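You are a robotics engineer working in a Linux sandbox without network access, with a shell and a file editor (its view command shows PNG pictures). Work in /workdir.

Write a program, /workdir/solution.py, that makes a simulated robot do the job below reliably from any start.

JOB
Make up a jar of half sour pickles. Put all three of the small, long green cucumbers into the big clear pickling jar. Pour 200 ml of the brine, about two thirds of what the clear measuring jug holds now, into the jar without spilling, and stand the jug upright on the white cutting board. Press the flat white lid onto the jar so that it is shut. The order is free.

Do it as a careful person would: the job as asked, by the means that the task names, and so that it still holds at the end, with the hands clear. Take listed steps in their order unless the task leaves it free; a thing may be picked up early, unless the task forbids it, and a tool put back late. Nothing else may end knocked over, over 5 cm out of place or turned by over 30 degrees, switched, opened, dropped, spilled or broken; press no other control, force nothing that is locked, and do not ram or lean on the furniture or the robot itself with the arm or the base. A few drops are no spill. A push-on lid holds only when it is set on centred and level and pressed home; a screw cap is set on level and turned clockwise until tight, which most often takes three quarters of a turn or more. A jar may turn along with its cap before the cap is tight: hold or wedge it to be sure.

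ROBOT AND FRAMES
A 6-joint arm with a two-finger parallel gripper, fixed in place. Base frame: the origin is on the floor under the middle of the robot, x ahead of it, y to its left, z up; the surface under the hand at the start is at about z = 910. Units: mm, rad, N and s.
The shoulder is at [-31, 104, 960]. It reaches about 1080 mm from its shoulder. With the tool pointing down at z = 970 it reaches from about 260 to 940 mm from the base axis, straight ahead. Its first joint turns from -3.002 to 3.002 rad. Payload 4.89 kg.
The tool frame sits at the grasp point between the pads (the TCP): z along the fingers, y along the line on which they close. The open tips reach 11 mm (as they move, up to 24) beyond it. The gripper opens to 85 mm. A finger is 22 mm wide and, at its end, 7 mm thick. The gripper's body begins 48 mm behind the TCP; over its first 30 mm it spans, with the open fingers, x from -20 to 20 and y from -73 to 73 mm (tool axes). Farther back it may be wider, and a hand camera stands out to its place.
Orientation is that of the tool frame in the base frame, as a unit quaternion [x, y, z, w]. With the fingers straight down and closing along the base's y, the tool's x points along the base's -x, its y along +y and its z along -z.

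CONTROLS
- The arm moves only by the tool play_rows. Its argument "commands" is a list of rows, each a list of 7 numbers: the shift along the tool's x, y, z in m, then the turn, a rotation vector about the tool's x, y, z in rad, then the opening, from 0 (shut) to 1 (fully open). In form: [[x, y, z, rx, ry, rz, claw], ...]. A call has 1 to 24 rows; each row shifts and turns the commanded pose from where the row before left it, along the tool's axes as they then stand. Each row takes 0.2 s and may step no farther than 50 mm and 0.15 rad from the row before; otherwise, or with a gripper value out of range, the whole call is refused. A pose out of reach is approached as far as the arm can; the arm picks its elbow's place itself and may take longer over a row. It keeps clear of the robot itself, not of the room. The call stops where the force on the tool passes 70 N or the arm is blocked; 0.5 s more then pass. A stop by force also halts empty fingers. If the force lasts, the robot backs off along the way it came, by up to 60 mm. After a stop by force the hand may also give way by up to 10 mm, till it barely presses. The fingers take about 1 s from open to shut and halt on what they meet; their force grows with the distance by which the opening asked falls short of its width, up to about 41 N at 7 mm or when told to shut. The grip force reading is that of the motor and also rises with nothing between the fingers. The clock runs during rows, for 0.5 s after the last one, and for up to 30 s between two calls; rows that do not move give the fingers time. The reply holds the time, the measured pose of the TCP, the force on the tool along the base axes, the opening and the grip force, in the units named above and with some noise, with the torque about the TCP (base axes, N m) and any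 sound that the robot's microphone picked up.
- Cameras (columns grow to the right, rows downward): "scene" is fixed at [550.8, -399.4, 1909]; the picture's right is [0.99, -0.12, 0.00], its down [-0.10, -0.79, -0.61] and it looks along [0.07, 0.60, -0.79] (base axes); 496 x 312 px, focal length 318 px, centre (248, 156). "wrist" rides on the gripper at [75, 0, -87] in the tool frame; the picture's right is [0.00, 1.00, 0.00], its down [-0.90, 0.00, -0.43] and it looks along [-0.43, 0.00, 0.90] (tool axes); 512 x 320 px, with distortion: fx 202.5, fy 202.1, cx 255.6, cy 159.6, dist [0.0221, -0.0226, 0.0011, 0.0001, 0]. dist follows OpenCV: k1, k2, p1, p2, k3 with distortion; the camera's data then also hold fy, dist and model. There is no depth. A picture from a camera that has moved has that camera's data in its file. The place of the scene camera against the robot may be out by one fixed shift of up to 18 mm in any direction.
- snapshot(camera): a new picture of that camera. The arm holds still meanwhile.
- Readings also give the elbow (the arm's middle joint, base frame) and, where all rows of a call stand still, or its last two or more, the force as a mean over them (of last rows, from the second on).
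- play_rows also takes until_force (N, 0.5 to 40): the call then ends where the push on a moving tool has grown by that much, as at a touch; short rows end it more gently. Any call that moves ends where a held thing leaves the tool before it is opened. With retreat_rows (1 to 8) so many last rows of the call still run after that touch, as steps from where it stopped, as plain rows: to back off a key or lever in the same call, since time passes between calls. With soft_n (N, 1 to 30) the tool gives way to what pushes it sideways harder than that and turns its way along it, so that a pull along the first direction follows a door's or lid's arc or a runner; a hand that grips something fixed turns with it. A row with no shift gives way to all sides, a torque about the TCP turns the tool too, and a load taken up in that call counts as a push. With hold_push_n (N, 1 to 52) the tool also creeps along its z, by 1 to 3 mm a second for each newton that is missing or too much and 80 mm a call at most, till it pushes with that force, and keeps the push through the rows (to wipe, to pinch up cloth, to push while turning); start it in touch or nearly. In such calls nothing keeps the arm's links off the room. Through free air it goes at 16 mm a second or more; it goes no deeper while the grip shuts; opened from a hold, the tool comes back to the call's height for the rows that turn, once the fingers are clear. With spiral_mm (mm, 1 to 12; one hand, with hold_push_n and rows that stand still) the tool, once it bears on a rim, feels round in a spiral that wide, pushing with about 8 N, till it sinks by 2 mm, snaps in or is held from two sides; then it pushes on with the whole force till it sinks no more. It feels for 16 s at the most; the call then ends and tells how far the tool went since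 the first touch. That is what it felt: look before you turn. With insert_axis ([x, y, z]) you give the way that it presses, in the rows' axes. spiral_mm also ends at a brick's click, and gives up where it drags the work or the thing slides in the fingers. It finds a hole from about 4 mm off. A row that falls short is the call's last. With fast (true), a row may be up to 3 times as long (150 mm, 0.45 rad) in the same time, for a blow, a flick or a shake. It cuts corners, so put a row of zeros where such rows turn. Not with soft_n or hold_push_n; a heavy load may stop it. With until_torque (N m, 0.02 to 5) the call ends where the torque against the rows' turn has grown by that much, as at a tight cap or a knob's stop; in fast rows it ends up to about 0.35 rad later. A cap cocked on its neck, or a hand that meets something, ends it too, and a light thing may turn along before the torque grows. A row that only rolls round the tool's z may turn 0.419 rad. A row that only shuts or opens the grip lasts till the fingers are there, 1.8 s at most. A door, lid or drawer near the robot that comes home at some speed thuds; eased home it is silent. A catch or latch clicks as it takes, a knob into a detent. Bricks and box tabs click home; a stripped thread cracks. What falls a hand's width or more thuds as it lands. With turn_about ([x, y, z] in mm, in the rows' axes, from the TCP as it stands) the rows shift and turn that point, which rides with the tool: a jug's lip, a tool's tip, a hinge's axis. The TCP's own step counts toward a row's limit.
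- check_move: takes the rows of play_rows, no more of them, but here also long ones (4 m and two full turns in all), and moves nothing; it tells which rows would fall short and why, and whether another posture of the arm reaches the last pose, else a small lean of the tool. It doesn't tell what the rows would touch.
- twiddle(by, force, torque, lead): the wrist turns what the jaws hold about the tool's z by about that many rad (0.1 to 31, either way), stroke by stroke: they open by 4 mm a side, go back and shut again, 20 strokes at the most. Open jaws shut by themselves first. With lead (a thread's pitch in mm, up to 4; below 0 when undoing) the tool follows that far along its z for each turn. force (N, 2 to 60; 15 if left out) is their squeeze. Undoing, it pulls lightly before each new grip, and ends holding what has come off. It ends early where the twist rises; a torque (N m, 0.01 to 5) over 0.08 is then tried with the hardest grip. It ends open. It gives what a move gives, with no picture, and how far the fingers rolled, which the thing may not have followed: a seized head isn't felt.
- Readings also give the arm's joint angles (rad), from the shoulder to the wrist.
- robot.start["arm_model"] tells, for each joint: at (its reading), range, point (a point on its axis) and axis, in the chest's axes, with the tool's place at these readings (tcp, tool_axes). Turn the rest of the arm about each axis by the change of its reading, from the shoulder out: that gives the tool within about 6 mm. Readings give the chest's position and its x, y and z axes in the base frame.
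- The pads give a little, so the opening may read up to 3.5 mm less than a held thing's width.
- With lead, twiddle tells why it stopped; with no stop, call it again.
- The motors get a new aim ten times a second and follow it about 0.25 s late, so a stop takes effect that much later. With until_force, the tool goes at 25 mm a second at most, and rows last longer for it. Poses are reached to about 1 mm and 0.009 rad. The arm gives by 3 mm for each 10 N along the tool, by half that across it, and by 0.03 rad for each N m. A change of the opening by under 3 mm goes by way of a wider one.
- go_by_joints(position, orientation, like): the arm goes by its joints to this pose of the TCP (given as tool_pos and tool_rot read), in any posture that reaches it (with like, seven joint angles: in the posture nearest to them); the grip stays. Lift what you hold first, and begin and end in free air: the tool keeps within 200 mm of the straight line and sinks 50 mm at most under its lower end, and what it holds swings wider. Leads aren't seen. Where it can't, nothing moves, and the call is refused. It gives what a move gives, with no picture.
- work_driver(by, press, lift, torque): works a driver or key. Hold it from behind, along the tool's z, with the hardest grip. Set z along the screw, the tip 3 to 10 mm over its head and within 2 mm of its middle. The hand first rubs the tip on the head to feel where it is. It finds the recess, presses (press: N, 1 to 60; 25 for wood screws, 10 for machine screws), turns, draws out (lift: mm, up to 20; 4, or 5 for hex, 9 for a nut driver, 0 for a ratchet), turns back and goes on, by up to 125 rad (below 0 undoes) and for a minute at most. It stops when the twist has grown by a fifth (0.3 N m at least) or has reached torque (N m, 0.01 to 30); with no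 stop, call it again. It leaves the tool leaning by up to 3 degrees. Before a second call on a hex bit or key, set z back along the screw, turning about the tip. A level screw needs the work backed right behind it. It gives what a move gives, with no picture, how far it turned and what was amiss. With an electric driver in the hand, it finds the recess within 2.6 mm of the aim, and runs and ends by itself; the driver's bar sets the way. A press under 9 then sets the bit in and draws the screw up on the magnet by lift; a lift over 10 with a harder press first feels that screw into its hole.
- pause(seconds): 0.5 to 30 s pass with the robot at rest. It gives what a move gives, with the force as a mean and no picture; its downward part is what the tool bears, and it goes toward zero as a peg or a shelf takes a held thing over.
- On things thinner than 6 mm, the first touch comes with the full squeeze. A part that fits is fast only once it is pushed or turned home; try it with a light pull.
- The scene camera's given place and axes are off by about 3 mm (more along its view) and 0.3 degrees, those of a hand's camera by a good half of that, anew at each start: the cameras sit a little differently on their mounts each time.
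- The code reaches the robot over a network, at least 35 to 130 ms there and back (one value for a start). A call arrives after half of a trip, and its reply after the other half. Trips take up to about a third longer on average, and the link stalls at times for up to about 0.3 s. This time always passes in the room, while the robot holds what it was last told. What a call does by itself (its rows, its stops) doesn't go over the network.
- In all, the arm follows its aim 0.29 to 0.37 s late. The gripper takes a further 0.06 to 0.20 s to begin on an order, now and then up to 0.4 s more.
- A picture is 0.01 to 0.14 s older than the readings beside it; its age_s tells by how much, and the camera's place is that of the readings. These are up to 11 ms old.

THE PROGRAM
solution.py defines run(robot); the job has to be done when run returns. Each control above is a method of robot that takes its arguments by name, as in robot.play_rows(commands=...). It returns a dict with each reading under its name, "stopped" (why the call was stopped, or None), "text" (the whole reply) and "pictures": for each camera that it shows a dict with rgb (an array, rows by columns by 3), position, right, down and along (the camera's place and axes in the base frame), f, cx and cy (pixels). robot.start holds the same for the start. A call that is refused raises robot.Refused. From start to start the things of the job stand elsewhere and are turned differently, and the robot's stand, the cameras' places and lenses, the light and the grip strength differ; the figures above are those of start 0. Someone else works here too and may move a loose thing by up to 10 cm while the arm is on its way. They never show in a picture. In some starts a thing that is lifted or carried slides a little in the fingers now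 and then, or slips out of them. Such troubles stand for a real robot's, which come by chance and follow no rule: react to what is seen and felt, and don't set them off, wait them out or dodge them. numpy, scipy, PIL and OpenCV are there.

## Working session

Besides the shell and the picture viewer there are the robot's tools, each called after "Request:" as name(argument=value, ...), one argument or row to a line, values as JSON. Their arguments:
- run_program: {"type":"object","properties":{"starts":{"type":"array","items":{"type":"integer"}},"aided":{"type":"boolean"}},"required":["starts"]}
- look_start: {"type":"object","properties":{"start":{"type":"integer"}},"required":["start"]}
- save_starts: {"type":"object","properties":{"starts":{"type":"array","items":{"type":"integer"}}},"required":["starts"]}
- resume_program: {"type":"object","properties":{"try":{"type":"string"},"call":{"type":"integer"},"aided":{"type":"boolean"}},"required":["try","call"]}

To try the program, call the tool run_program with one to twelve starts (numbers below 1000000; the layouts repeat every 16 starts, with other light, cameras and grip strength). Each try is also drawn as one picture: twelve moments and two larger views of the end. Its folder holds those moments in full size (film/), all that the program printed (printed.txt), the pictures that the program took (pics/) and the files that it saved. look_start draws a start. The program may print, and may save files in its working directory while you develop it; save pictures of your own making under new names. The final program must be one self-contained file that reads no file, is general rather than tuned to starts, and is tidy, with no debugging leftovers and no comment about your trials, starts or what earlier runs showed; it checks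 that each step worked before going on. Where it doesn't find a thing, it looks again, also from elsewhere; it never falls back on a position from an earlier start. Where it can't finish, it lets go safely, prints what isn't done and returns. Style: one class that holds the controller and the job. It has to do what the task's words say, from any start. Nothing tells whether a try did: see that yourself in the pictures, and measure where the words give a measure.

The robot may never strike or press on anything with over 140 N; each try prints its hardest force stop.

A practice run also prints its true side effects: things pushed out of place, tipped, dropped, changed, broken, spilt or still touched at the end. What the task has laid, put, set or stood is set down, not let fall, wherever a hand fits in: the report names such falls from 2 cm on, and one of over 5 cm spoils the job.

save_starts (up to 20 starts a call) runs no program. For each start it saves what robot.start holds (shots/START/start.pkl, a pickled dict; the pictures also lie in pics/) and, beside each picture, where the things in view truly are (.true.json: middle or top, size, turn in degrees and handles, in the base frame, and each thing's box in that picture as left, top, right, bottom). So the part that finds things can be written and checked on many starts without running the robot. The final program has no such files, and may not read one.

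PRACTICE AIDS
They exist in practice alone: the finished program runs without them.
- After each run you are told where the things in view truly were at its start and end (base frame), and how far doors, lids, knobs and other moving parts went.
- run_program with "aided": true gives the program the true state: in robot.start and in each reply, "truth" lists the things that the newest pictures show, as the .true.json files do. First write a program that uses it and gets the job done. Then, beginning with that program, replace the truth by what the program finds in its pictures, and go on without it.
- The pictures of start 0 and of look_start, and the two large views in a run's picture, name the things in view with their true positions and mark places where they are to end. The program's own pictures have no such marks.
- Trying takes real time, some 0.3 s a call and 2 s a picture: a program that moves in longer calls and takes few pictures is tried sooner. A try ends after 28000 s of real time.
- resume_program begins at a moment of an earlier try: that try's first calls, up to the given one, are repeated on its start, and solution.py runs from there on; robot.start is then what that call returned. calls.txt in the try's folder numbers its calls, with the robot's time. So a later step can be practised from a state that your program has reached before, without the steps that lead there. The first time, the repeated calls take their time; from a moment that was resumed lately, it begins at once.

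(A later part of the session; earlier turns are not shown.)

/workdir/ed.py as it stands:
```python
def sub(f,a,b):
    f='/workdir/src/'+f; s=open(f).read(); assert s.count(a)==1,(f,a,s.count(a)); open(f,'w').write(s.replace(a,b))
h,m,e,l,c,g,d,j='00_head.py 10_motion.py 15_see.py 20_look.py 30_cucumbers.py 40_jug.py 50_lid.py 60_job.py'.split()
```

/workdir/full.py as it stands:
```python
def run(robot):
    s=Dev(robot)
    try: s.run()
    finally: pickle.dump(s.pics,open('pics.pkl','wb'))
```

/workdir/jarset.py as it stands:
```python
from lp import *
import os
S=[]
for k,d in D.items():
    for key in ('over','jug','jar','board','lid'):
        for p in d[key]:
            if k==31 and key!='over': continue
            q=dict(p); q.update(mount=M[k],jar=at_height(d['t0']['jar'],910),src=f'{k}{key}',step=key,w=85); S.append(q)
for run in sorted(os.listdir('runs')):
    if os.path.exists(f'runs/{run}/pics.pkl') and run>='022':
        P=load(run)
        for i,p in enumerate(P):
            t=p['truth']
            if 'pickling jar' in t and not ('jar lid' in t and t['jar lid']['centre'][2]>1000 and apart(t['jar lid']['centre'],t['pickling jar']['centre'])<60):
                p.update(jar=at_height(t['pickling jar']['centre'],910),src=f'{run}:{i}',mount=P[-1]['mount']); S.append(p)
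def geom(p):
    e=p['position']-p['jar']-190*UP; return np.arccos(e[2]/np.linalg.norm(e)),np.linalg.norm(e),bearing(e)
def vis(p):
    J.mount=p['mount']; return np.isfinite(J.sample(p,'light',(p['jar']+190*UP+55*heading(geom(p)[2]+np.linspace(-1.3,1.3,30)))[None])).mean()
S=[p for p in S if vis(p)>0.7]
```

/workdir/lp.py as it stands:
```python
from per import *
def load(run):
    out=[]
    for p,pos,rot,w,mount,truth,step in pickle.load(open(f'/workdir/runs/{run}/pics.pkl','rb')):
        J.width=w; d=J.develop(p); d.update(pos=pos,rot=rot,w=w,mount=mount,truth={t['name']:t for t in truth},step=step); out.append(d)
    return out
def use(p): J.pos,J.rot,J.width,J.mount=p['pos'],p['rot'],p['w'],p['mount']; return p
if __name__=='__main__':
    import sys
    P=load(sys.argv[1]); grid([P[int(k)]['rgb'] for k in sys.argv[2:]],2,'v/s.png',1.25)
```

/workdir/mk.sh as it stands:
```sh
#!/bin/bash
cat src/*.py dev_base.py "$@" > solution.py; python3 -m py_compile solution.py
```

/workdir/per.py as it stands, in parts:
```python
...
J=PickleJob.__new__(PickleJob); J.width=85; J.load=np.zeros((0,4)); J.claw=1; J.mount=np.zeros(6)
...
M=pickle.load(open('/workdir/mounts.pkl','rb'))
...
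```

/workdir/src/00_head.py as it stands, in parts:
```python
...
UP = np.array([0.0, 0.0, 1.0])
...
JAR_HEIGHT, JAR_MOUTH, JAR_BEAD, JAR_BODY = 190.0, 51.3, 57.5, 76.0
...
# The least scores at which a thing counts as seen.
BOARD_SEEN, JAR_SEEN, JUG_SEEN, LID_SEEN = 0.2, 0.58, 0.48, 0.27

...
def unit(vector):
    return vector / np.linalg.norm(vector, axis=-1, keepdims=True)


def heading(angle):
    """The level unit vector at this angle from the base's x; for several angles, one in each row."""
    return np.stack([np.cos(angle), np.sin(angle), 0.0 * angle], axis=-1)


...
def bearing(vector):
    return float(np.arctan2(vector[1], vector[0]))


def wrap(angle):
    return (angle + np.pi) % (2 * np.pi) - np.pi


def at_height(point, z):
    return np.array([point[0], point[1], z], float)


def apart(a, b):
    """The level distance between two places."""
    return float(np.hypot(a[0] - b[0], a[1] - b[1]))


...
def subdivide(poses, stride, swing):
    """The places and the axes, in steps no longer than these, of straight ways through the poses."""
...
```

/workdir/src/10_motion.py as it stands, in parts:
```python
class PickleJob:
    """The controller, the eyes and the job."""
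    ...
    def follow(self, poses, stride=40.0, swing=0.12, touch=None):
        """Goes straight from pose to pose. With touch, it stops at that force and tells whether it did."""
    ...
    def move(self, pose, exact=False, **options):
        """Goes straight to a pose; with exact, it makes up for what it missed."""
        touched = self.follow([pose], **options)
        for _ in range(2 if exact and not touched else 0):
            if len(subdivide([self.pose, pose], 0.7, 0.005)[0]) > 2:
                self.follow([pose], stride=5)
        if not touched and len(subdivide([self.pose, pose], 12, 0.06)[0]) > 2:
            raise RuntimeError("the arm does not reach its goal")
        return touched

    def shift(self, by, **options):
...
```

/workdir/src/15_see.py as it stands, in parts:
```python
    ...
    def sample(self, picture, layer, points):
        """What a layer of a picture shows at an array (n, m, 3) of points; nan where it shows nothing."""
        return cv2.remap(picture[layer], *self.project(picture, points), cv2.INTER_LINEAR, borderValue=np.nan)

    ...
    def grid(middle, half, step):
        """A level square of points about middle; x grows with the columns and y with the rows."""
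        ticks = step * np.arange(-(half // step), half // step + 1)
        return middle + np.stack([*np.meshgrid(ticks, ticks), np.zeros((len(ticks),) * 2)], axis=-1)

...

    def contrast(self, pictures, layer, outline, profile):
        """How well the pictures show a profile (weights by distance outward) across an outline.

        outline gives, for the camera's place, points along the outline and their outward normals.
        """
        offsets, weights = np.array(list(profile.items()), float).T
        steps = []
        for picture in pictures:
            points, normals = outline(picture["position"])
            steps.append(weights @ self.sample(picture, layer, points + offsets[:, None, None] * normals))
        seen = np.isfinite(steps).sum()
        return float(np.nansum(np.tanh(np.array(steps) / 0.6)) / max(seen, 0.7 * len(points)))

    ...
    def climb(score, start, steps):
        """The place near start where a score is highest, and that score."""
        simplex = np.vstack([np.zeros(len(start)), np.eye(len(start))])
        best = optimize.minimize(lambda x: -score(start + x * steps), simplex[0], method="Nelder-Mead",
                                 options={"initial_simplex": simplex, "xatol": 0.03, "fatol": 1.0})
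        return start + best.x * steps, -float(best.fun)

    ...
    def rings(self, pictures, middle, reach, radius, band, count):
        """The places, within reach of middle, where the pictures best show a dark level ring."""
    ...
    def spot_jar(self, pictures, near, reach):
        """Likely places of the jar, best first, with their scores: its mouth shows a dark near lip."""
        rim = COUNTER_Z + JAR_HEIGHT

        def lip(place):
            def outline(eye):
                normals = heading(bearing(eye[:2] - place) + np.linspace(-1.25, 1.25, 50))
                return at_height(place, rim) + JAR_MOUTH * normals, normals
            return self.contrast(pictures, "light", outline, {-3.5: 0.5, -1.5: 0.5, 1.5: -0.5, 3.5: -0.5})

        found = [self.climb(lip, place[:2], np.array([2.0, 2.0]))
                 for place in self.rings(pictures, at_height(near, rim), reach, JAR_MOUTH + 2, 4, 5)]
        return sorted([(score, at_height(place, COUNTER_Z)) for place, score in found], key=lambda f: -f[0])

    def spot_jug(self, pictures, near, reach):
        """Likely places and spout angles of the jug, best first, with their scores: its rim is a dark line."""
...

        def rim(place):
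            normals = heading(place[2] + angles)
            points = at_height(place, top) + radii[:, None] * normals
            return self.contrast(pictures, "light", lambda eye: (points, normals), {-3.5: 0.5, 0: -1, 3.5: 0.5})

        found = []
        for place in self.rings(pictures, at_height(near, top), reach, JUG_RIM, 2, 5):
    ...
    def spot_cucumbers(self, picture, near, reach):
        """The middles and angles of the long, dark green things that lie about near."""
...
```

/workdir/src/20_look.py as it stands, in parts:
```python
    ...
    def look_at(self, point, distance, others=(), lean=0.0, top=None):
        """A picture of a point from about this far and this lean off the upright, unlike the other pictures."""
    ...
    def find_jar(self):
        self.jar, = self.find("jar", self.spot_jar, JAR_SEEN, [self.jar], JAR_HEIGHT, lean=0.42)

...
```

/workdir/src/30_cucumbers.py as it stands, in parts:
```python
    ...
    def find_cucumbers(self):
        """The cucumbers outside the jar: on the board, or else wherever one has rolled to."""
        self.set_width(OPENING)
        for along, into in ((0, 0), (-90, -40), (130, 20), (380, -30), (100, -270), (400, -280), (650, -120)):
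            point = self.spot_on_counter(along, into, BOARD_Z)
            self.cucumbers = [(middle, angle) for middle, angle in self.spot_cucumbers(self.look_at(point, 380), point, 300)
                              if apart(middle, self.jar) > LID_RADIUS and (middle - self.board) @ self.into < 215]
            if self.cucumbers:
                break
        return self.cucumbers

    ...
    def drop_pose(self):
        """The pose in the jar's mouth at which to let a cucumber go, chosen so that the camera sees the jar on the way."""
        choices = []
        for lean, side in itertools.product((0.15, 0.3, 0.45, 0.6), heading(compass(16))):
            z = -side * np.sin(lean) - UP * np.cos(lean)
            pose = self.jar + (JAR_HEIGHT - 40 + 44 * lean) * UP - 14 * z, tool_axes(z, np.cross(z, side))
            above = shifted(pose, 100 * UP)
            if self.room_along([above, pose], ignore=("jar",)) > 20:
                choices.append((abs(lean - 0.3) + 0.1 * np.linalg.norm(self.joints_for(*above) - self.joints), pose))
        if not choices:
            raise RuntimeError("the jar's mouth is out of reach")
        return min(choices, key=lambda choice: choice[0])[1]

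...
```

```bash
cd /workdir && cat > t10.py <<'E'
from jarset import *
import multiprocessing as mp
rim=1100
def edge(p,place,radius,z,prof,span):
    def outline(eye):
        n=heading(bearing(eye[:2]-place)+np.linspace(-span,span,50)); return at_height(place,z)+radius*n,n
    return J.contrast([p],'light',outline,prof)
def both(p,pl,span): return edge(p,pl,JAR_MOUTH,rim,{-3.5:.5,-1.5:.5,1.5:-.5,3.5:-.5},span),edge(p,pl,56.5,rim-5,{3.5:.5,1.5:.5,-1.5:-.5,-3.5:-.5},span)
def band(p,pl,span):
    n=heading(bearing(p['position'][:2]-pl)+np.linspace(-span,span,50)); a=at_height(pl,rim)+JAR_MOUTH*n; b=at_height(pl,rim-5)+56.5*n
    L=J.sample(p,'light',np.array([a-3.5*n,a-1.5*n,a+1.5*n,(a+b)/2,b-1.5*n,b+1.5*n,b+3.5*n]))
    mid=L[2:5].mean(0); st=np.minimum(L[:2].mean(0)-mid,L[5:].mean(0)-mid); return np.nansum(np.tanh(st/.6))/max(np.isfinite(st).sum(),35)
V={'old':lambda p,x:both(p,x,1.25)[0],'mean':lambda p,x:np.mean(both(p,x,1.25)),'mean1.45':lambda p,x:np.mean(both(p,x,1.45)),'min':lambda p,x:min(both(p,x,1.35)),'band':lambda p,x:band(p,x,1.35)}
sel=[p for p in S if geom(p)[1]<400 and 0.35<geom(p)[0]<1.0]
def one(i):
    p=sel[i]; J.mount=p['mount']; cands=J.rings([p],p['jar']+190*UP,170,JAR_MOUTH+2,4,6); out=[]
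    for n,f in V.items():
        r=[J.climb(lambda x:f(p,x),c[:2],np.array([2.,2])) for c in cands]
        t=[(s,apart(x,p['jar'])) for x,s in r if apart(x,p['jar'])<8]; fl=[s for x,s in r if apart(x,p['jar'])>=8]
        out.append((*max(t,default=(0,9)),max(fl,default=0)))
    return out
with mp.Pool(2) as pool: R=np.array(pool.map(one,range(len(sel))))
L=np.array([geom(p)[0] for p in sel])
for k,n in enumerate(V):
    for lo,hi in ((.35,.5),(.5,.6),(.6,1)):
        m=(L>lo)&(L<hi); print(n,lo,m.sum(),'true',np.percentile(R[m,k,0],[0,5,50]).round(2),'err',np.percentile(R[m,k,1],[50,95]).round(1),'false',np.percentile(R[m,k,2],[50,95,100]).round(2))
print([(sel[i]['src'],L[i].round(2)) for i in np.argsort(R[:,2,0])[:8]])
E
python3 t10.py | sed 's/np.float64//g'
```

```text
old 0.35 116 true [0.   0.37 0.56] err [1.  2.8] false [0.39 0.57 0.66]
old 0.5 25 true [0.4  0.52 0.69] err [1.8 4.1] false [0.4  0.51 0.53]
old 0.6 50 true [0.53 0.57 0.81] err [1.6 3.2] false [0.38 0.52 0.54]
mean 0.35 116 true [0.   0.5  0.65] err [1.  2.6] false [0.31 0.42 0.55]
mean 0.5 25 true [0.56 0.62 0.72] err [1.7 3.7] false [0.31 0.37 0.41]
mean 0.6 50 true [0.65 0.67 0.82] err [1.4 2.6] false [0.29 0.44 0.45]
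mean1.45 0.35 116 true [0.   0.45 0.58] err [1.  2.6] false [0.3  0.4  0.57]
mean1.45 0.5 25 true [0.53 0.57 0.68] err [1.8 3.7] false [0.28 0.39 0.43]
mean1.45 0.6 50 true [0.59 0.6  0.78] err [1.5 2.7] false [0.29 0.39 0.4 ]
min 0.35 116 true [0.   0.36 0.55] err [0.9 2.7] false [0.21 0.38 0.46]
min 0.5 25 true [0.41 0.52 0.66] err [1.7 4.2] false [0.25 0.36 0.41]
min 0.6 50 true [0.5  0.55 0.79] err [1.6 2.6] false [0.27 0.39 0.42]
band 0.35 116 true [0.   0.27 0.47] err [1.1 2.4] false [0.08 0.21 0.45]
band 0.5 25 true [0.36 0.41 0.55] err [1.5 3.6] false [0.1  0.25 0.26]
band 0.6 50 true [0.48 0.49 0.74] err [1.4 2.4] false [0.1  0.21 0.28]
[('024_start6:57', (0.42)), ('024_start6:52', (0.42)), ('024_start6:22', (0.42)), ('024_start0:64', (0.42)), ('024_start0:85', (0.44)), ('024_start6:35', (0.43)), ('024_start0:65', (0.42)), ('024_start0:21', (0.45))]
```

```bash
cd /workdir && python3 - <<'E'
from ed import *
sub(e,'''    def contrast(self, pictures, layer, outline, profile):
        """How well the pictures show a profile (weights by distance outward) across an outline.
''','''    def contrast(self, pictures, layer, outline, *profiles):
        """How well the pictures show all of these profiles (weights by distance outward) across an outline.
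''')
sub(e,'''        offsets, weights = np.array(list(profile.items()), float).T
        steps = []
''','''        profiles, steps = [np.array(list(profile.items()), float).T for profile in profiles], []
''')
sub(e,'''            steps.append(weights @ self.sample(picture, layer, points + offsets[:, None, None] * normals))
''','''            steps.append(np.min([weights @ self.sample(picture, layer, points + offsets[:, None, None] * normals)
                                 for offsets, weights in profiles], axis=0))
''')
sub(e,'''its mouth shows a dark near lip."""''','''its near lip is a dark crescent."""''')
sub(e,'''                normals = heading(bearing(eye[:2] - place) + np.linspace(-1.25, 1.25, 50))
                return at_height(place, rim) + JAR_MOUTH * normals, normals
            return self.contrast(pictures, "light", outline, {-3.5: 0.5, -1.5: 0.5, 1.5: -0.5, 3.5: -0.5})
''','''                outward = heading(bearing(eye[:2] - place) + np.linspace(-1.35, 1.35, 50))
                across = 2.6 * outward - 2.5 * UP
                return at_height(place, rim) + JAR_MOUTH * outward + across, across
            dark = {-0.5: -0.5, 0.5: -0.5}
            return self.contrast(pictures, "light", outline, {-1.9: 0.5, -1.4: 0.5, **dark}, {1.9: 0.5, 1.4: 0.5, **dark})
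''')
sub(l,"JAR_HEIGHT, lean=0.42)","JAR_HEIGHT, lean=0.65)")
sub(h,"0.2, 0.58, 0.48, 0.27","0.2, 0.35, 0.48, 0.27")
sub(c,"abs(lean - 0.3) + 0.1","abs(lean - 0.45) + 0.1")
sub(m,'''        for _ in range(2 if exact and not touched else 0):
            if len(subdivide([self.pose, pose], 0.7, 0.005)[0]) > 2:
                self.follow([pose], stride=5)
        if not touched and len(subdivide([self.pose, pose], 12, 0.06)[0]) > 2:
            raise RuntimeError("the arm does not reach its goal")
        return touched
''','''        for _ in range(2 if exact and not touched else 0):
            if len(subdivide([self.pose, pose], 0.7, 0.005)[0]) > 2:
                self.follow([pose], stride=5)
        if not touched and len(subdivide([self.pose, pose], 20, 0.08)[0]) > 2:
            raise RuntimeError("the arm does not reach its goal")
        return touched
''')
E
cat > t10.py <<'E'
from jarset import *
import multiprocessing as mp
sel=[p for p in S if geom(p)[1]<400 and 0.35<geom(p)[0]<1.0]
def one(i):
    p=sel[i]; J.mount=p['mount']; r=J.spot_jar([p],p['jar'],150)
    t=[(s,apart(x,p['jar'])) for s,x in r if apart(x,p['jar'])<8]; fl=[s for s,x in r if apart(x,p['jar'])>=8]
    return (*max(t,default=(0,9)),max(fl,default=0))
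def over(k):
    d=D[k]; J.mount=M[k]; J.jar=at_height(d['t0']['jar'],910); mid=at_height(d['t0']['board']+500*U-100*V,910)
    r=J.spot_jar(d['over'],mid,420); return k,[(round(s,2),round(apart(x,J.jar))) for s,x in r[:3]]
with mp.Pool(2) as pool: R=np.array(pool.map(one,range(len(sel)))); O=pool.map(over,list(D))
L=np.array([geom(p)[0] for p in sel])
for lo,hi in ((.35,.5),(.5,.6),(.6,1)):
    m=(L>lo)&(L<hi); print(lo,m.sum(),'true',np.percentile(R[m,0],[0,5,50]).round(2),'err',np.percentile(R[m,1],[50,95]).round(1),'false',np.percentile(R[m,2],[50,95,100]).round(2))
for o in O: print(o)
E
python3 t10.py | sed 's/np.float64//g'
python3 - <<'E'
from lp import *
P=load('024_start6'); grid([P[k]['rgb'] for k in (10,13,16,17)],2,'v/s.png',1.25)
E
```

```text
0.35 116 true [0.   0.29 0.52] err [1.1 2.1] false [0.05 0.17 0.42]
0.5 25 true [0.38 0.39 0.58] err [1.4 3.5] false [0.08 0.23 0.24]
0.6 50 true [0.44 0.48 0.72] err [1.2 2.5] false [0.08 0.22 0.23]
(16, [(0.59, 1), (-0.02, 285), (-0.1, 271)])
(17, [(0.81, 1), (0.02, 340), (-0.08, 387)])
(18, [(0.78, 1), (-0.06, 443), (-0.13, 424)])
(19, [(0.76, 2), (0.03, 309), (-0.11, 312)])
(20, [(0.79, 1), (0.05, 480), (-0.07, 143)])
(21, [(0.5, 1), (-0.01, 455), (-0.06, 263)])
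(22, [(0.75, 2), (-0.02, 460), (-0.09, 271)])
(23, [(0.43, 3), (-0.03, 282), (-0.06, 108)])
(24, [(0.51, 1), (0.05, 278), (-0.0, 199)])
(25, [(0.79, 1), (-0.11, 408), (-0.16, 371)])
(26, [(0.8, 0), (0.05, 150), (-0.06, 147)])
(27, [(0.69, 1), (-0.08, 305), (-0.1, 237)])
(28, [(0.76, 1), (0.01, 248), (-0.1, 382)])
(29, [(0.84, 2), (0.03, 235), (-0.08, 395)])
(30, [(0.41, 1), (-0.01, 172), (-0.07, 270)])
(31, [(0.83, 0), (0.05, 240), (-0.08, 389)])
```

View /workdir/v/s.png

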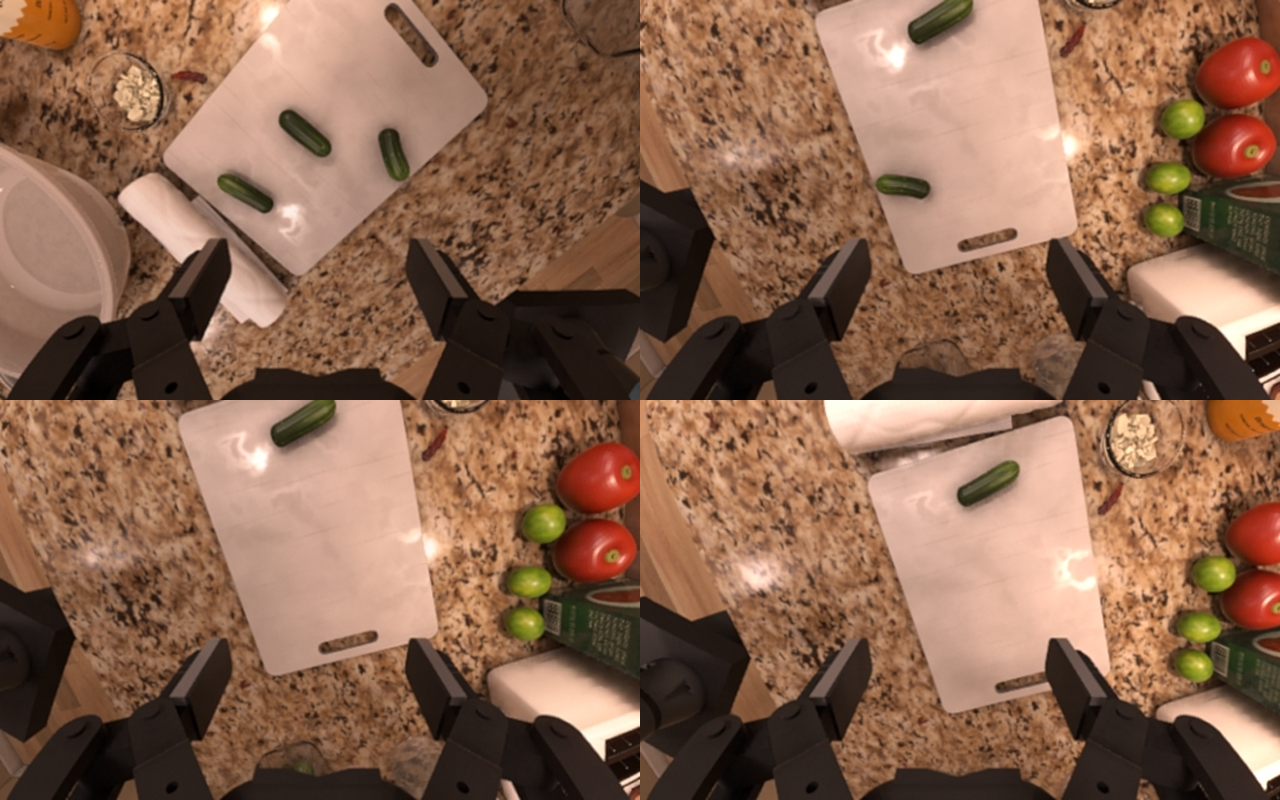

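```bash
cd /workdir && python3 - <<'E'
from ed import *
sub(c,'''            self.cucumbers = [(middle, angle) for middle, angle in self.spot_cucumbers(self.look_at(point, 380), point, 300)
''','''            picture = self.look_at(point, 380, top=bearing(-self.into))
            self.cucumbers = [(middle, angle) for middle, angle in self.spot_cucumbers(picture, point, 300)
''')
E
cat > t11.py <<'E'
from lp import *
import multiprocessing as mp, os,sys
S=[]
for k,d in D.items():
    for p in d['jug']:
        q=dict(p); q.update(mount=M[k],jug=at_height(d['t0']['jug'],910),spout=d['t0']['spout'],jar=d['t0']['jar'],src=k); S.append(q)
for run in sorted(os.listdir('runs')):
    if os.path.exists(f'runs/{run}/pics.pkl') and run>='022':
        P=load(run)
        for i,p in enumerate(P):
            t=p['truth'].get('measuring jug')
            if t and t['tilt']==0 and t['centre'][2]<1000:
                a=np.radians(t['yaw']); c=np.array(t['centre'])-14*heading(a)-72*UP; e=p['position']-c-145*UP
                if np.linalg.norm(e)<300 and e[2]/np.linalg.norm(e)>0.8 and (unit(-e)@np.array(p['along']))>0.93:
                    p.update(jug=c,spout=a+np.pi,jar=np.zeros(3),src=f'{run}:{i}',mount=P[-1]['mount']); S.append(p)
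print(len(S))
orig=PickleJob.contrast
def one(i):
    p=S[i]; J.mount=p['mount']; J.jar=np.zeros(3); r=J.spot_jug([p],p['jug'],150)
    t=[(s,apart(x,p['jug']),abs(wrap(a-p['spout']))) for s,x,a in r if apart(x,p['jug'])<8]; fl=[s for s,x,a in r if apart(x,p['jug'])>=8]
    p2=S[i]; fl2=J.spot_jug([p],at_height(p['jar'],910),60)[0][0] if p['jar'].any() else 0
    return (*max(t,default=(0,9,9)),max(fl,default=0),fl2)
def over(k):
    d=D[k]; J.mount=M[k]; J.jar=at_height(d['t0']['jar'],910); mid=at_height(d['t0']['board']+500*U-100*V,910)
    r=J.spot_jug(d['over'],mid,420); return [(round(s,2),round(apart(x,d['t0']['jug']))) for s,x,a in r[:2]]
for name,prof in (('old',None),('min',({-3.5:1,0:-1},{3.5:1,0:-1})),('min2',({-4.5:.5,-3:.5,0:-1},{4.5:.5,3:.5,0:-1}))):
    PickleJob.contrast=orig if prof is None else lambda s,p,l,o,*_,prof=prof: orig(s,p,l,o,*prof)
    with mp.Pool(2) as pool: R=np.array(pool.map(one,range(len(S)))); O=pool.map(over,list(D))
    print(name,'true',np.percentile(R[:,0],[0,5,50]).round(2),'err',np.percentile(R[:,1],[50,95]).round(1),np.degrees(np.percentile(R[:,2],[50,95,100])).round(1),'false',np.percentile(R[:,3],[50,95,100]).round(2),R[:,4].max().round(2))
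    print(O)
E
python3 t11.py | sed 's/np.float64//g'
```

```text
62
old true [0.43 0.6  0.79] err [1.  2.6] [0.4 1.5 1.8] false [0.19 0.27 0.28] 0.37
[[(0.24, 1), (0.11, 375)], [(0.57, 1), (0.1, 368)], [(0.17, 390), (0.12, 1)], [(0.49, 1), (0.11, 359)], [(0.36, 1), (0.09, 283)], [(0.46, 1), (0.1, 374)], [(0.22, 2), (0.09, 152)], [(0.16, 3), (0.08, 519)], [(0.34, 2), (0.14, 285)], [(0.45, 1), (0.11, 334)], [(0.34, 2), (0.1, 165)], [(0.22, 1), (0.08, 383)], [(0.26, 1), (0.08, 321)], [(0.56, 1), (0.15, 336)], [(0.22, 1), (0.08, 452)], [(0.61, 1), (0.11, 326)]]
min true [0.29 0.47 0.7 ] err [1.1 2.4] [0.5 1.5 2.1] false [0.04 0.09 0.12] 0.27
[[(0.13, 1), (-0.0, 342)], [(0.45, 1), (0.0, 231)], [(0.02, 391), (-0.0, 289)], [(0.39, 1), (-0.0, 236)], [(0.22, 1), (-0.0, 176)], [(0.36, 1), (-0.0, 231)], [(0.07, 2), (-0.0, 206)], [(0.04, 3), (-0.0, 345)], [(0.21, 2), (-0.0, 249)], [(0.33, 1), (-0.0, 354)], [(0.17, 1), (-0.0, 209)], [(0.12, 1), (-0.0, 402)], [(0.16, 1), (-0.0, 302)], [(0.46, 1), (-0.0, 266)], [(0.07, 1), (-0.0, 420)], [(0.52, 1), (-0.0, 258)]]
min2 true [0.29 0.46 0.7 ] err [1.1 2.4] [0.4 1.5 1.8] false [0.04 0.12 0.13] 0.26
[[(0.14, 1), (-0.0, 342)], [(0.45, 1), (0.0, 231)], [(0.03, 391), (0.0, 0)], [(0.4, 1), (-0.0, 236)], [(0.23, 1), (-0.0, 175)], [(0.36, 1), (-0.0, 231)], [(0.08, 2), (-0.0, 206)], [(0.05, 3), (-0.0, 345)], [(0.21, 2), (-0.0, 249)], [(0.33, 1), (-0.0, 354)], [(0.18, 1), (-0.0, 209)], [(0.13, 1), (-0.0, 402)], [(0.16, 1), (-0.0, 302)], [(0.46, 1), (-0.0, 266)], [(0.09, 1), (-0.0, 420)], [(0.52, 1), (-0.0, 258)]]
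```

```bash
cd /workdir && python3 - <<'E'
from ed import *
sub(e,'''        def rim(place):
            normals = heading(place[2] + angles)
            points = at_height(place, top) + radii[:, None] * normals
            return self.contrast(pictures, "light", lambda eye: (points, normals), {-3.5: 0.5, 0: -1, 3.5: 0.5})
''','''        def rim(place):
            normals = heading(place[2] + angles)
            points = at_height(place, top) + radii[:, None] * normals
            return max(self.contrast([picture], "light", lambda eye: (points, normals), {-3.5: 1, 0: -1}, {3.5: 1, 0: -1})
                       for picture in pictures)
''')
sub(h,"0.2, 0.35, 0.48, 0.27","0.2, 0.35, 0.26, 0.27")
s=open('t11.py').read().replace("""(('old',None),('min',({-3.5:1,0:-1},{3.5:1,0:-1})),('min2',({-4.5:.5,-3:.5,0:-1},{4.5:.5,3:.5,0:-1})))""","(('now',None),)"); open('t11.py','w').write(s)
E
time python3 t11.py | sed 's/np.float64//g'; ./mk.sh full.py
```

```text
62
now true [0.29 0.47 0.7 ] err [1.1 2.4] [0.5 1.5 2.1] false [0.04 0.09 0.12] 0.27
[[(0.17, 2), (0.0, 343)], [(0.5, 1), (0.0, 420)], [(0.11, 391), (0.03, 1)], [(0.43, 0), (0.0, 237)], [(0.28, 2), (0.0, 176)], [(0.39, 1), (0.03, 373)], [(0.13, 2), (0.04, 150)], [(0.12, 4), (0.0, 346)], [(0.28, 1), (0.01, 277)], [(0.37, 1), (0.0, 354)], [(0.26, 1), (0.03, 173)], [(0.15, 2), (0.0, 420)], [(0.21, 1), (0.0, 364)], [(0.48, 1), (0.02, 332)], [(0.14, 0), (-0.0, 422)], [(0.6, 2), (0.01, 376)]]
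real	1m49.741s
user	3m11.025s
sys	0m2.831s
```

Request:
run_program(
  starts=[0,4,10,13],
  aided=true,
)

```text
start 0: the program ran to its end; ended at 546 s after 271 calls; force stops 0; side effects: none; picture: runs/025_start0/film.png
truly, at the start (base frame, mm): pickling cucumber middle [475.0, 602.0, 935.0], turned -129.0 degrees; pickling jar middle [791.0, 315.0, 1005.0], turned 65.0 degrees; pickling cucumber middle [410.0, 728.0, 934.0], turned 11.0 degrees; pickling cucumber middle [526.0, 477.0, 934.0], turned 40.0 degrees; measuring jug middle [929.0, 50.0, 982.0], turned 109.0 degrees; cutting board top [466.0, 593.0, 920.0], turned -45.0 degrees
truly, at the end (base frame, mm): pickling jar middle [791.0, 315.0, 1005.0], turned 65.0 degrees; measuring jug middle [453.0, 586.0, 992.0], turned 122.0 degrees; cutting board top [466.0, 593.0, 920.0], turned -45.0 degrees; cutting board middle [479.0, 580.0, 915.0], turned -44.0 degrees; paper towel roll middle [298.0, 749.0, 945.0], turned -138.0 degrees; dried chili pepper middle [552.0, 765.0, 912.0], turned -93.0 degrees; small glass bowl middle [526.0, 831.0, 933.0], turned -45.0 degrees; paper towel middle [260.0, 748.0, 910.0]; salt lid middle [630.0, 946.0, 1086.0], turned 136.0 degrees; measuring spoon middle [635.0, 963.0, 1091.0], turned -107.0 degrees; lime middle [738.0, 752.0, 933.0], turned -40.0 degrees; salt canister middle [630.0, 946.0, 1001.0], turned 136.0 degrees; lime middle [775.0, 678.0, 933.0], turned 35.0 degrees
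truly, parts that move: toaster lever slides from 0 (shut) to 48 (open) mm: -0 at the start, -0 to -0 on the way, -0 at the end; box flap turns from 0 (shut) to 150 (open) degrees: -0 at the start, -0 to -0 on the way, -0 at the end; cancel button slides from 0 (shut) to 2 (open) mm: -0 at the start, -0 to -0 on the way, -0 at the end; browning dial turns from 0 (shut) to 250 (open) degrees: 0 at the start, 0 to 0 on the way, 0 at the end; bowl cupboard drawer slides from 0 (shut) to 475 (open) mm: 0 at the start, 0 to 0 on the way, 0 at the end; blender speed dial turns from 0 (shut) to 120 (open) degrees: 0 at the start, 0 to 0 on the way, 0 at the end
5 jar[791,315,1005]y65t0jug[453,586,992]y122t0lid[622,-42,916]y-45t0
    426.9 spot_edge [[557.3, -109.7, 910.0], 0.95] 
    pic 26 jar[791,315,1005]y65t0jug[453,586,992]y122t0lid[622,-42,916]y-45t0
    429.4 spot_lid [[0.45, [623.1, -43.0, 910.0]], [0.45, [623.1, -43.0, 910.0]], [0.06, [657.7, -30.9, 910.0]]] 
       pic 27 jar[791,315,1005]y65t0jug[453,586,992]y122t0lid[622,-42,916]y-45t0
       435.8 spot_lid [[0.37, [621.7, -43.8, 910.0]], [0.06, [664.3, -51.9, 910.0]], [0.06, [625.5, -14.4, 910.0]]] 
    447.1 slide_lid  
    pic 28 jar[791,315,1005]y65t0jug[453,586,992]y122t0lid[568,-99,916]y-45t0
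    452.1 spot_lid [[0.44, [568.1, -99.5, 910.0]], [0.16, [430.6, -83.3, 910.0]], [0.06, [576.4, -61.9, 910.0]]] 
    452.1 hooking_side 0.42 
 473.3 fetch_lid [0.0, 1.0, 0.0] 
    473.3 hooking_side 1.05 
    484.4 carry  
    pic 29 jar[791,315,1005]y65t0jug[453,586,992]y122t0lid[756,254,1237]y-50t15
    485.6 spot_held_lid [[-0.6, -3.1, 60.7], [-0.01, 1.0, 0.05], 0.44] 
    485.6 spot_jar [[0.78, [791.3, 313.5, 910.0]], [0.07, [883.7, 267.9, 910.0]], [0.05, [874.8, 340.5, 910.0]]] 
    pic 30 jar[791,315,1005]y65t0jug[453,586,992]y122t0lid[796,323,1150]y-50t12
    490.3 spot_held_lid [[-0.0, -4.1, 65.5], [-0.02, 1.0, 0.07], 0.36] 
    * 496.7 [763.1, 266.0, 1119.7] [0.0, 0.6, 0.3] [-0.02, 0.0, 0.01] 11.7 40.6 ['stopped in row 14: the force on the tool changed by as much as was ask']
    * 499.9 [760.0, 261.8, 1120.9] [0.5, 0.6, -1.0] [0.03, 0.0, 0.03] 11.7 40.8 ['stopped in row 9: the force on the tool changed by as much as was aske']
 507.7 set_lid_on  
 pic 31 jar[791,315,1005]y65t0jug[453,586,992]y122t0lid[790,313,1099]y-50t0
 516.1 spot_lid [[0.44, [790.2, 311.8, 1093.0]], [0.06, [781.1, 291.4, 1093.0]], [0.06, [815.8, 301.2, 1093.0]]] 
       pic 32 jar[791,315,1005]y65t0jug[453,586,992]y122t0lid[790,313,1099]y-50t0
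       525.5 spot_lid [[0.38, [789.9, 313.5, 1093.0]], [0.06, [777.9, 282.3, 1093.0]], [0.06, [764.5, 338.5, 1093.0]]] 
       * 532.0 [786.1, 310.9, 1129.9] [0.8, -0.2, 0.6] [0.03, -0.03, -0.01] 0.1 32.9 ['heard: snap', 'stopped in row 16: the force on the tool changed by as much as was ask']
    532.0 touch_lid -0.81 
 536.3 press_lid True [787.8, 310.9, 1183.8]
 pic 33 jar[791,315,1005]y65t0jug[453,586,992]y122t0lid[630,946,1086]y136t0
 545.6 spot_jug [[0.61, [460.8, 573.0, 920.0], -1.01], [0.02, [449.6, 541.3, 920.0], 0.34], [-0.0, [391.1, 597.3, 920.0], 1.6]] 
3 cucumbers and about 203 ml of brine went into the jar, and it is shut.

start 4: the program ran to its end; ended at 681 s after 326 calls; force stops 0; side effects: none; picture: runs/025_start4/film.png
truly, at the start (base frame, mm): pickling cucumber middle [475.0, 672.0, 935.0], turned -129.0 degrees; pickling jar middle [621.0, 280.0, 1005.0], turned -135.0 degrees; pickling cucumber middle [562.0, 599.0, 934.0], turned 73.0 degrees; pickling cucumber middle [398.0, 554.0, 934.0], turned 128.0 degrees; measuring jug middle [729.0, 431.0, 982.0], turned 149.0 degrees; cutting board top [466.0, 664.0, 920.0], turned -45.0 degrees
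truly, at the end (base frame, mm): pickling jar middle [621.0, 280.0, 1005.0], turned -135.0 degrees; measuring jug middle [466.0, 633.0, 992.0], turned -41.0 degrees; cutting board top [466.0, 664.0, 920.0], turned -45.0 degrees; cutting board middle [479.0, 651.0, 915.0], turned -44.0 degrees; paper towel roll middle [298.0, 820.0, 945.0], turned -138.0 degrees; paper towel middle [260.0, 819.0, 910.0]; dried chili pepper middle [552.0, 836.0, 912.0], turned -93.0 degrees; small glass bowl middle [526.0, 902.0, 933.0], turned -45.0 degrees; salt lid middle [630.0, 1017.0, 1086.0], turned 136.0 degrees
truly, parts that move: browning dial turns from 0 (shut) to 250 (open) degrees: 0 at the start, 0 to 0 on the way, 0 at the end; toaster lever slides from 0 (shut) to 48 (open) mm: -0 at the start, -0 to -0 on the way, -0 at the end; cancel button slides from 0 (shut) to 2 (open) mm: -0 at the start, -0 to -0 on the way, -0 at the end; box flap turns from 0 (shut) to 150 (open) degrees: -0 at the start, -0 to -0 on the way, -0 at the end
e [[556.1, -38.5, 910.0], 1.04] 
    pic 28 jar[622,280,1005]y-135t0jug[466,633,992]y-41t0lid[622,29,916]y-45t0
    554.5 spot_lid [[0.43, [622.1, 29.1, 910.0]], [0.43, [622.2, 29.1, 910.0]], [0.08, [642.1, 47.3, 910.0]]] 
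       pic 29 jar[622,280,1005]y-135t0jug[466,633,992]y-41t0lid[622,29,916]y-45t0
       561.2 spot_lid [[0.38, [621.2, 28.3, 910.0]], [0.06, [662.2, 22.3, 910.0]], [0.06, [624.0, 53.4, 910.0]]] 
    573.6 slide_lid  
    pic 30 jar[622,280,1005]y-135t0jug[466,633,992]y-41t0lid[565,-26,916]y-45t0
    579.4 spot_lid [[0.44, [565.0, -25.9, 910.0]], [0.16, [425.5, -16.4, 910.0]], [0.05, [574.2, 4.5, 910.0]]] 
    579.4 hooking_side 0.42 
 602.9 fetch_lid [0.0, 1.0, 0.0] 
    602.9 hooking_side 0.84 
    615.1 carry  
    pic 31 jar[622,280,1005]y-135t0jug[466,633,992]y-41t0lid[576,229,1238]y-62t14
    616.3 spot_held_lid [[-0.3, -3.6, 60.7], [-0.02, 1.0, 0.06], 0.27] 
    616.3 spot_jar [[0.88, [619.7, 278.9, 910.0]], [0.03, [706.0, 234.9, 910.0]], [0.01, [571.0, 252.3, 910.0]]] 
    pic 32 jar[622,280,1005]y-135t0jug[466,633,992]y-41t0lid[626,285,1150]y-62t12
    622.5 spot_held_lid [[-0.0, -3.6, 56.8], [-0.02, 1.0, 0.06], 0.25] 
    * 629.6 [589.5, 244.9, 1118.6] [-0.2, 0.1, 1.4] [0.0, -0.01, -0.01] 11.7 23.5 ['stopped in row 15: the force on the tool changed by as much as was ask']
    * 633.1 [584.7, 238.4, 1119.5] [-0.7, 0.6, 0.3] [-0.02, 0.03, 0.02] 11.7 23.7 ['stopped in row 9: the force on the tool changed by as much as was aske']
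 641.8 set_lid_on  
 pic 33 jar[621,280,1005]y-135t0jug[466,633,992]y-41t0lid[620,278,1099]y-62t0
 649.7 spot_lid [[0.48, [619.8, 278.5, 1093.0]], [0.07, [608.8, 260.6, 1093.0]], [0.07, [648.4, 295.0, 1093.0]]] 
       pic 34 jar[621,280,1005]y-135t0jug[466,633,992]y-41t0lid[620,278,1099]y-62t0
       659.4 spot_lid [[0.46, [618.7, 279.0, 1093.0]], [0.1, [605.8, 259.2, 1093.0]], [0.05, [587.8, 269.1, 1093.0]]] 
       * 667.0 [618.8, 279.8, 1128.5] [0.2, 0.6, 0.1] [0.03, 0.03, 0.02] 0.0 14.3 ['stopped in row 18: the force on the tool changed by as much as was ask']
    667.0 touch_lid -0.5 
    * 669.8 [620.1, 280.7, 1126.9] [4.0, 2.4, 25.9] [0.02, 0.07, 0.01] 0.0 14.1 ['heard: snap']
 671.6 press_lid True [618.5, 281.6, 1183.6]
 pic 35 jar[621,280,1005]y-135t0jug[466,633,992]y-41t0lid[630,1017,1086]y136t0
 680.8 spot_jug [[0.65, [453.9, 642.9, 920.0], 2.42], [0.02, [334.3, 567.1, 920.0], -1.36], [0.01, [379.1, 662.6, 920.0], 2.93]] 
3 cucumbers and about 201 ml of brine went into the jar, and it is shut.

start 10: the program ran to its end; ended at 617 s after 298 calls; force stops 0; side effects: none; picture: runs/025_start10/film.png
truly, at the start (base frame, mm): pickling cucumber middle [546.0, 672.0, 935.0], turned -129.0 degrees; pickling jar middle [714.0, 300.0, 1005.0], turned 38.0 degrees; pickling cucumber middle [536.0, 548.0, 934.0], turned 49.0 degrees; pickling cucumber middle [666.0, 623.0, 934.0], turned 117.0 degrees; measuring jug middle [890.0, 390.0, 982.0], turned -179.0 degrees; cutting board top [536.0, 664.0, 920.0], turned -45.0 degrees
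truly, at the end (base frame, mm): pickling jar middle [714.0, 300.0, 1005.0], turned 38.0 degrees; measuring jug middle [515.0, 655.0, 992.0], turned 162.0 degrees; cutting board top [536.0, 664.0, 920.0], turned -45.0 degrees; cutting board middle [550.0, 651.0, 915.0], turned -44.0 degrees; paper towel roll middle [368.0, 820.0, 945.0], turned -138.0 degrees; paper towel middle [331.0, 819.0, 910.0]; dried chili pepper middle [623.0, 836.0, 912.0], turned -93.0 degrees; small glass bowl middle [597.0, 902.0, 933.0], turned -45.0 degrees; jar lid middle [714.0, 300.0, 1097.0], turned -14.0 degrees
truly, parts that move: toaster lever slides from 0 (shut) to 48 (open) mm: -0 at the start, -0 to -0 on the way, -0 at the end; cancel button slides from 0 (shut) to 2 (open) mm: -0 at the start, -0 to -0 on the way, -0 at the end; browning dial turns from 0 (shut) to 250 (open) degrees: 0 at the start, 0 to 0 on the way, 0 at the end; box flap turns from 0 (shut) to 150 (open) degrees: -0 at the start, -0 to -0 on the way, -0 at the end; blender speed dial turns from 0 (shut) to 120 (open) degrees: 0 at the start, 0 to 0 on the way, 0 at the end; bowl cupboard drawer slides from 0 (shut) to 475 (open) mm: 0 at the start, 0 to 0 on the way, 0 at the end

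    500.7 spot_edge [[626.3, -38.6, 910.0], 1.23] 
    pic 27 jar[714,300,1005]y38t0jug[515,655,992]y162t0lid[693,29,916]y-45t0
    503.2 spot_lid [[0.51, [692.3, 28.4, 910.0]], [0.07, [727.7, 40.3, 910.0]], [0.03, [667.2, 13.1, 910.0]]] 
       pic 28 jar[714,300,1005]y38t0jug[515,655,992]y162t0lid[693,29,916]y-45t0
       509.2 spot_lid [[0.46, [691.8, 28.0, 910.0]], [0.08, [725.3, 40.3, 910.0]], [0.04, [695.4, 63.4, 910.0]]] 
    518.8 slide_lid  
    pic 29 jar[714,300,1005]y38t0jug[515,655,992]y162t0lid[638,-28,916]y-44t0
    523.8 spot_lid [[0.52, [637.1, -28.6, 910.0]], [0.14, [495.8, -36.7, 910.0]], [0.07, [646.9, 9.9, 910.0]]] 
    523.8 hooking_side 1.68 
 544.3 fetch_lid [0.0, 1.0, 0.0] 
    544.3 hooking_side 1.68 
    554.0 carry  
    pic 30 jar[714,300,1005]y38t0jug[515,655,992]y162t0lid[722,232,1238]y-13t14
    555.1 spot_held_lid [[-0.6, -2.8, 60.1], [-0.0, 1.0, 0.04], 0.39] 
    555.1 spot_jar [[0.91, [714.0, 297.5, 910.0]], [0.14, [607.0, 289.3, 910.0]], [0.04, [700.4, 249.0, 910.0]]] 
    pic 31 jar[714,300,1005]y38t0jug[515,655,992]y162t0lid[712,309,1150]y-13t12
    560.7 spot_held_lid [[-0.9, -2.8, 62.4], [-0.0, 1.0, 0.04], 0.48] 
    * 567.3 [717.4, 245.7, 1119.6] [-0.8, 0.1, 0.3] [0.02, 0.01, 0.02] 11.6 19.9 ['stopped in row 14: the force on the tool changed by as much as was ask']
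    * 570.3 [718.4, 239.1, 1121.7] [0.0, -0.4, -0.2] [0.02, -0.02, 0.03] 11.6 19.8 ['stopped in row 8: the force on the tool changed by as much as was aske']
 578.9 set_lid_on  
 pic 32 jar[714,300,1005]y38t0jug[515,655,992]y162t0lid[714,300,1099]y-14t0
 587.9 spot_lid [[0.5, [713.5, 299.9, 1093.0]], [0.07, [717.8, 319.2, 1093.0]], [0.04, [686.7, 288.1, 1093.0]]] 
       pic 33 jar[714,300,1005]y38t0jug[515,655,992]y162t0lid[714,300,1099]y-14t0
       596.1 spot_lid [[0.45, [714.2, 299.9, 1093.0]], [0.1, [696.4, 281.8, 1093.0]], [0.02, [679.0, 295.4, 1093.0]]] 
       * 602.8 [712.7, 299.2, 1128.6] [0.1, -0.8, 0.2] [0.0, 0.0, -0.03] 0.0 10.4 ['stopped in row 16: the force on the tool changed by as much as was ask']
    602.8 touch_lid -0.4 
    * 605.4 [712.3, 299.1, 1127.0] [-3.8, -2.9, 23.8] [-0.12, 0.06, 0.0] 0.0 9.9 ['heard: snap']
 607.1 press_lid True [712.8, 298.9, 1184.0]
 pic 34 jar[714,300,1005]y38t0jug[515,655,992]y162t0lid[714,300,1097]y-14t0
 616.9 spot_jug [[0.92, [529.0, 649.2, 920.0], -0.31], [0.08, [491.3, 790.1, 920.0], 2.96], [0.05, [495.8, 646.1, 920.0], 0.96]] 
3 cucumbers and about 210 ml of brine went into the jar, and it is shut.

start 13: the program ran to its end; ended at 544 s after 264 calls; force stops 0; side effects: none; picture: runs/025_start13/film.png
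truly, at the start (base frame, mm): pickling cucumber middle [510.0, 637.0, 935.0], turned -129.0 degrees; pickling jar middle [661.0, 298.0, 1005.0], turned 164.0 degrees; pickling cucumber middle [501.0, 763.0, 934.0], turned 168.0 degrees; pickling cucumber middle [572.0, 503.0, 934.0], turned 20.0 degrees; measuring jug middle [861.0, 140.0, 982.0], turned 179.0 degrees; cutting board top [501.0, 629.0, 920.0], turned -45.0 degrees
truly, at the end (base frame, mm): pickling jar middle [661.0, 298.0, 1005.0], turned 164.0 degrees; measuring jug middle [476.0, 605.0, 992.0], turned -159.0 degrees; cutting board top [501.0, 629.0, 920.0], turned -45.0 degrees; cutting board middle [515.0, 615.0, 915.0], turned -44.0 degrees; paper towel roll middle [333.0, 785.0, 945.0], turned -138.0 degrees; paper towel middle [296.0, 783.0, 910.0]; dried chili pepper middle [588.0, 801.0, 912.0], turned -93.0 degrees; small glass bowl middle [562.0, 866.0, 933.0], turned -45.0 degrees; jar lid middle [659.0, 296.0, 1097.0], turned -62.0 degrees; salt lid middle [666.0, 982.0, 1086.0], turned 136.0 degrees
truly, parts that move: toaster lever slides from 0 (shut) to 48 (open) mm: -0 at the start, -0 to -0 on the way, -0 at the end; cancel button slides from 0 (shut) to 2 (open) mm: -0 at the start, -0 to -0 on the way, -0 at the end; browning dial turns from 0 (shut) to 250 (open) degrees: 0 at the start, 0 to 0 on the way, 0 at the end; wall cupboard light button slides from 0 (shut) to 2 (open) mm: -0 at the start, -0 to -0 on the way, -0 at the end; box flap turns from 0 (shut) to 150 (open) degrees: -0 at the start, -0 to -0 on the way, -0 at the end
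[590.3, -73.7, 910.0], 1.02] 
    pic 26 jar[661,298,1005]y164t0jug[476,605,992]y-159t0lid[658,-7,916]y-45t0
    429.0 spot_lid [[0.48, [656.4, -6.5, 910.0]], [0.07, [692.1, 5.8, 910.0]], [0.03, [630.5, -20.3, 910.0]]] 
       pic 27 jar[661,298,1005]y164t0jug[476,605,992]y-159t0lid[658,-7,916]y-45t0
       435.4 spot_lid [[0.47, [656.9, -6.0, 910.0]], [0.47, [656.9, -5.9, 910.0]], [0.07, [689.5, 6.7, 910.0]]] 
    445.0 slide_lid  
    pic 28 jar[661,298,1005]y164t0jug[476,605,992]y-159t0lid[602,-64,916]y-45t0
    450.0 spot_lid [[0.49, [601.5, -63.1, 910.0]], [0.06, [611.6, -26.6, 910.0]], [0.05, [617.9, -88.5, 910.0]]] 
    450.0 hooking_side 0.84 
 470.8 fetch_lid [0.0, 1.0, 0.0] 
    470.8 hooking_side 0.84 
    481.8 carry  
    pic 29 jar[661,298,1005]y164t0jug[476,605,992]y-159t0lid[615,247,1237]y-62t15
    483.0 spot_held_lid [[0.1, -2.5, 65.0], [-0.01, 1.0, 0.04], 0.29] 
    483.0 spot_jar [[0.79, [659.5, 296.8, 910.0]], [0.09, [616.1, 271.8, 910.0]], [-0.02, [744.1, 226.5, 910.0]]] 
    pic 30 jar[661,298,1005]y164t0jug[476,605,992]y-159t0lid[664,301,1151]y-62t12
    487.7 spot_held_lid [[1.0, -3.8, 58.3], [-0.02, 1.0, 0.06], 0.24] 
    * 494.1 [627.6, 260.5, 1118.9] [0.2, -0.5, 0.5] [-0.03, 0.02, 0.05] 11.7 34.6 ['stopped in row 13: the force on the tool changed by as much as was ask']
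    * 498.1 [620.3, 252.8, 1120.6] [-0.3, -0.7, -0.4] [-0.02, -0.02, 0.01] 11.7 34.7 ['stopped in row 13: the force on the tool changed by as much as was ask']
 506.2 set_lid_on  
 pic 31 jar[661,298,1005]y164t0jug[476,605,992]y-159t0lid[659,296,1099]y-62t0
 514.5 spot_lid [[0.5, [658.8, 295.2, 1093.0]], [0.12, [579.9, 406.8, 1093.0]], [0.07, [665.1, 278.0, 1093.0]]] 
       pic 32 jar[661,298,1005]y164t0jug[476,605,992]y-159t0lid[659,296,1099]y-62t0
       524.3 spot_lid [[0.46, [658.2, 296.2, 1093.0]], [0.08, [631.4, 311.1, 1093.0]], [0.04, [640.2, 276.5, 1093.0]]] 
       * 531.1 [657.5, 295.6, 1128.5] [0.7, -0.2, 0.2] [0.01, 0.04, 0.0] 0.3 25.1 ['stopped in row 16: the force on the tool changed by as much as was ask']
    531.1 touch_lid -0.5 
    * 535.5 [657.2, 295.6, 1182.9] [0.4, 0.5, -0.5] [-0.02, -0.01, 0.01] 0.3 27.9 ['heard: snap']
 535.5 press_lid True [657.2, 295.6, 1182.9]
 pic 33 jar[661,298,1005]y164t0jug[476,605,992]y-159t0lid[666,982,1086]y136t0
 544.4 spot_jug [[0.61, [488.5, 610.1, 920.0], 0.37], [0.01, [348.0, 588.6, 920.0], 0.11], [-0.0, [426.4, 636.8, 920.0], 1.59]] 
3 cucumbers and about 200 ml of brine went into the jar, and it is shut.
```

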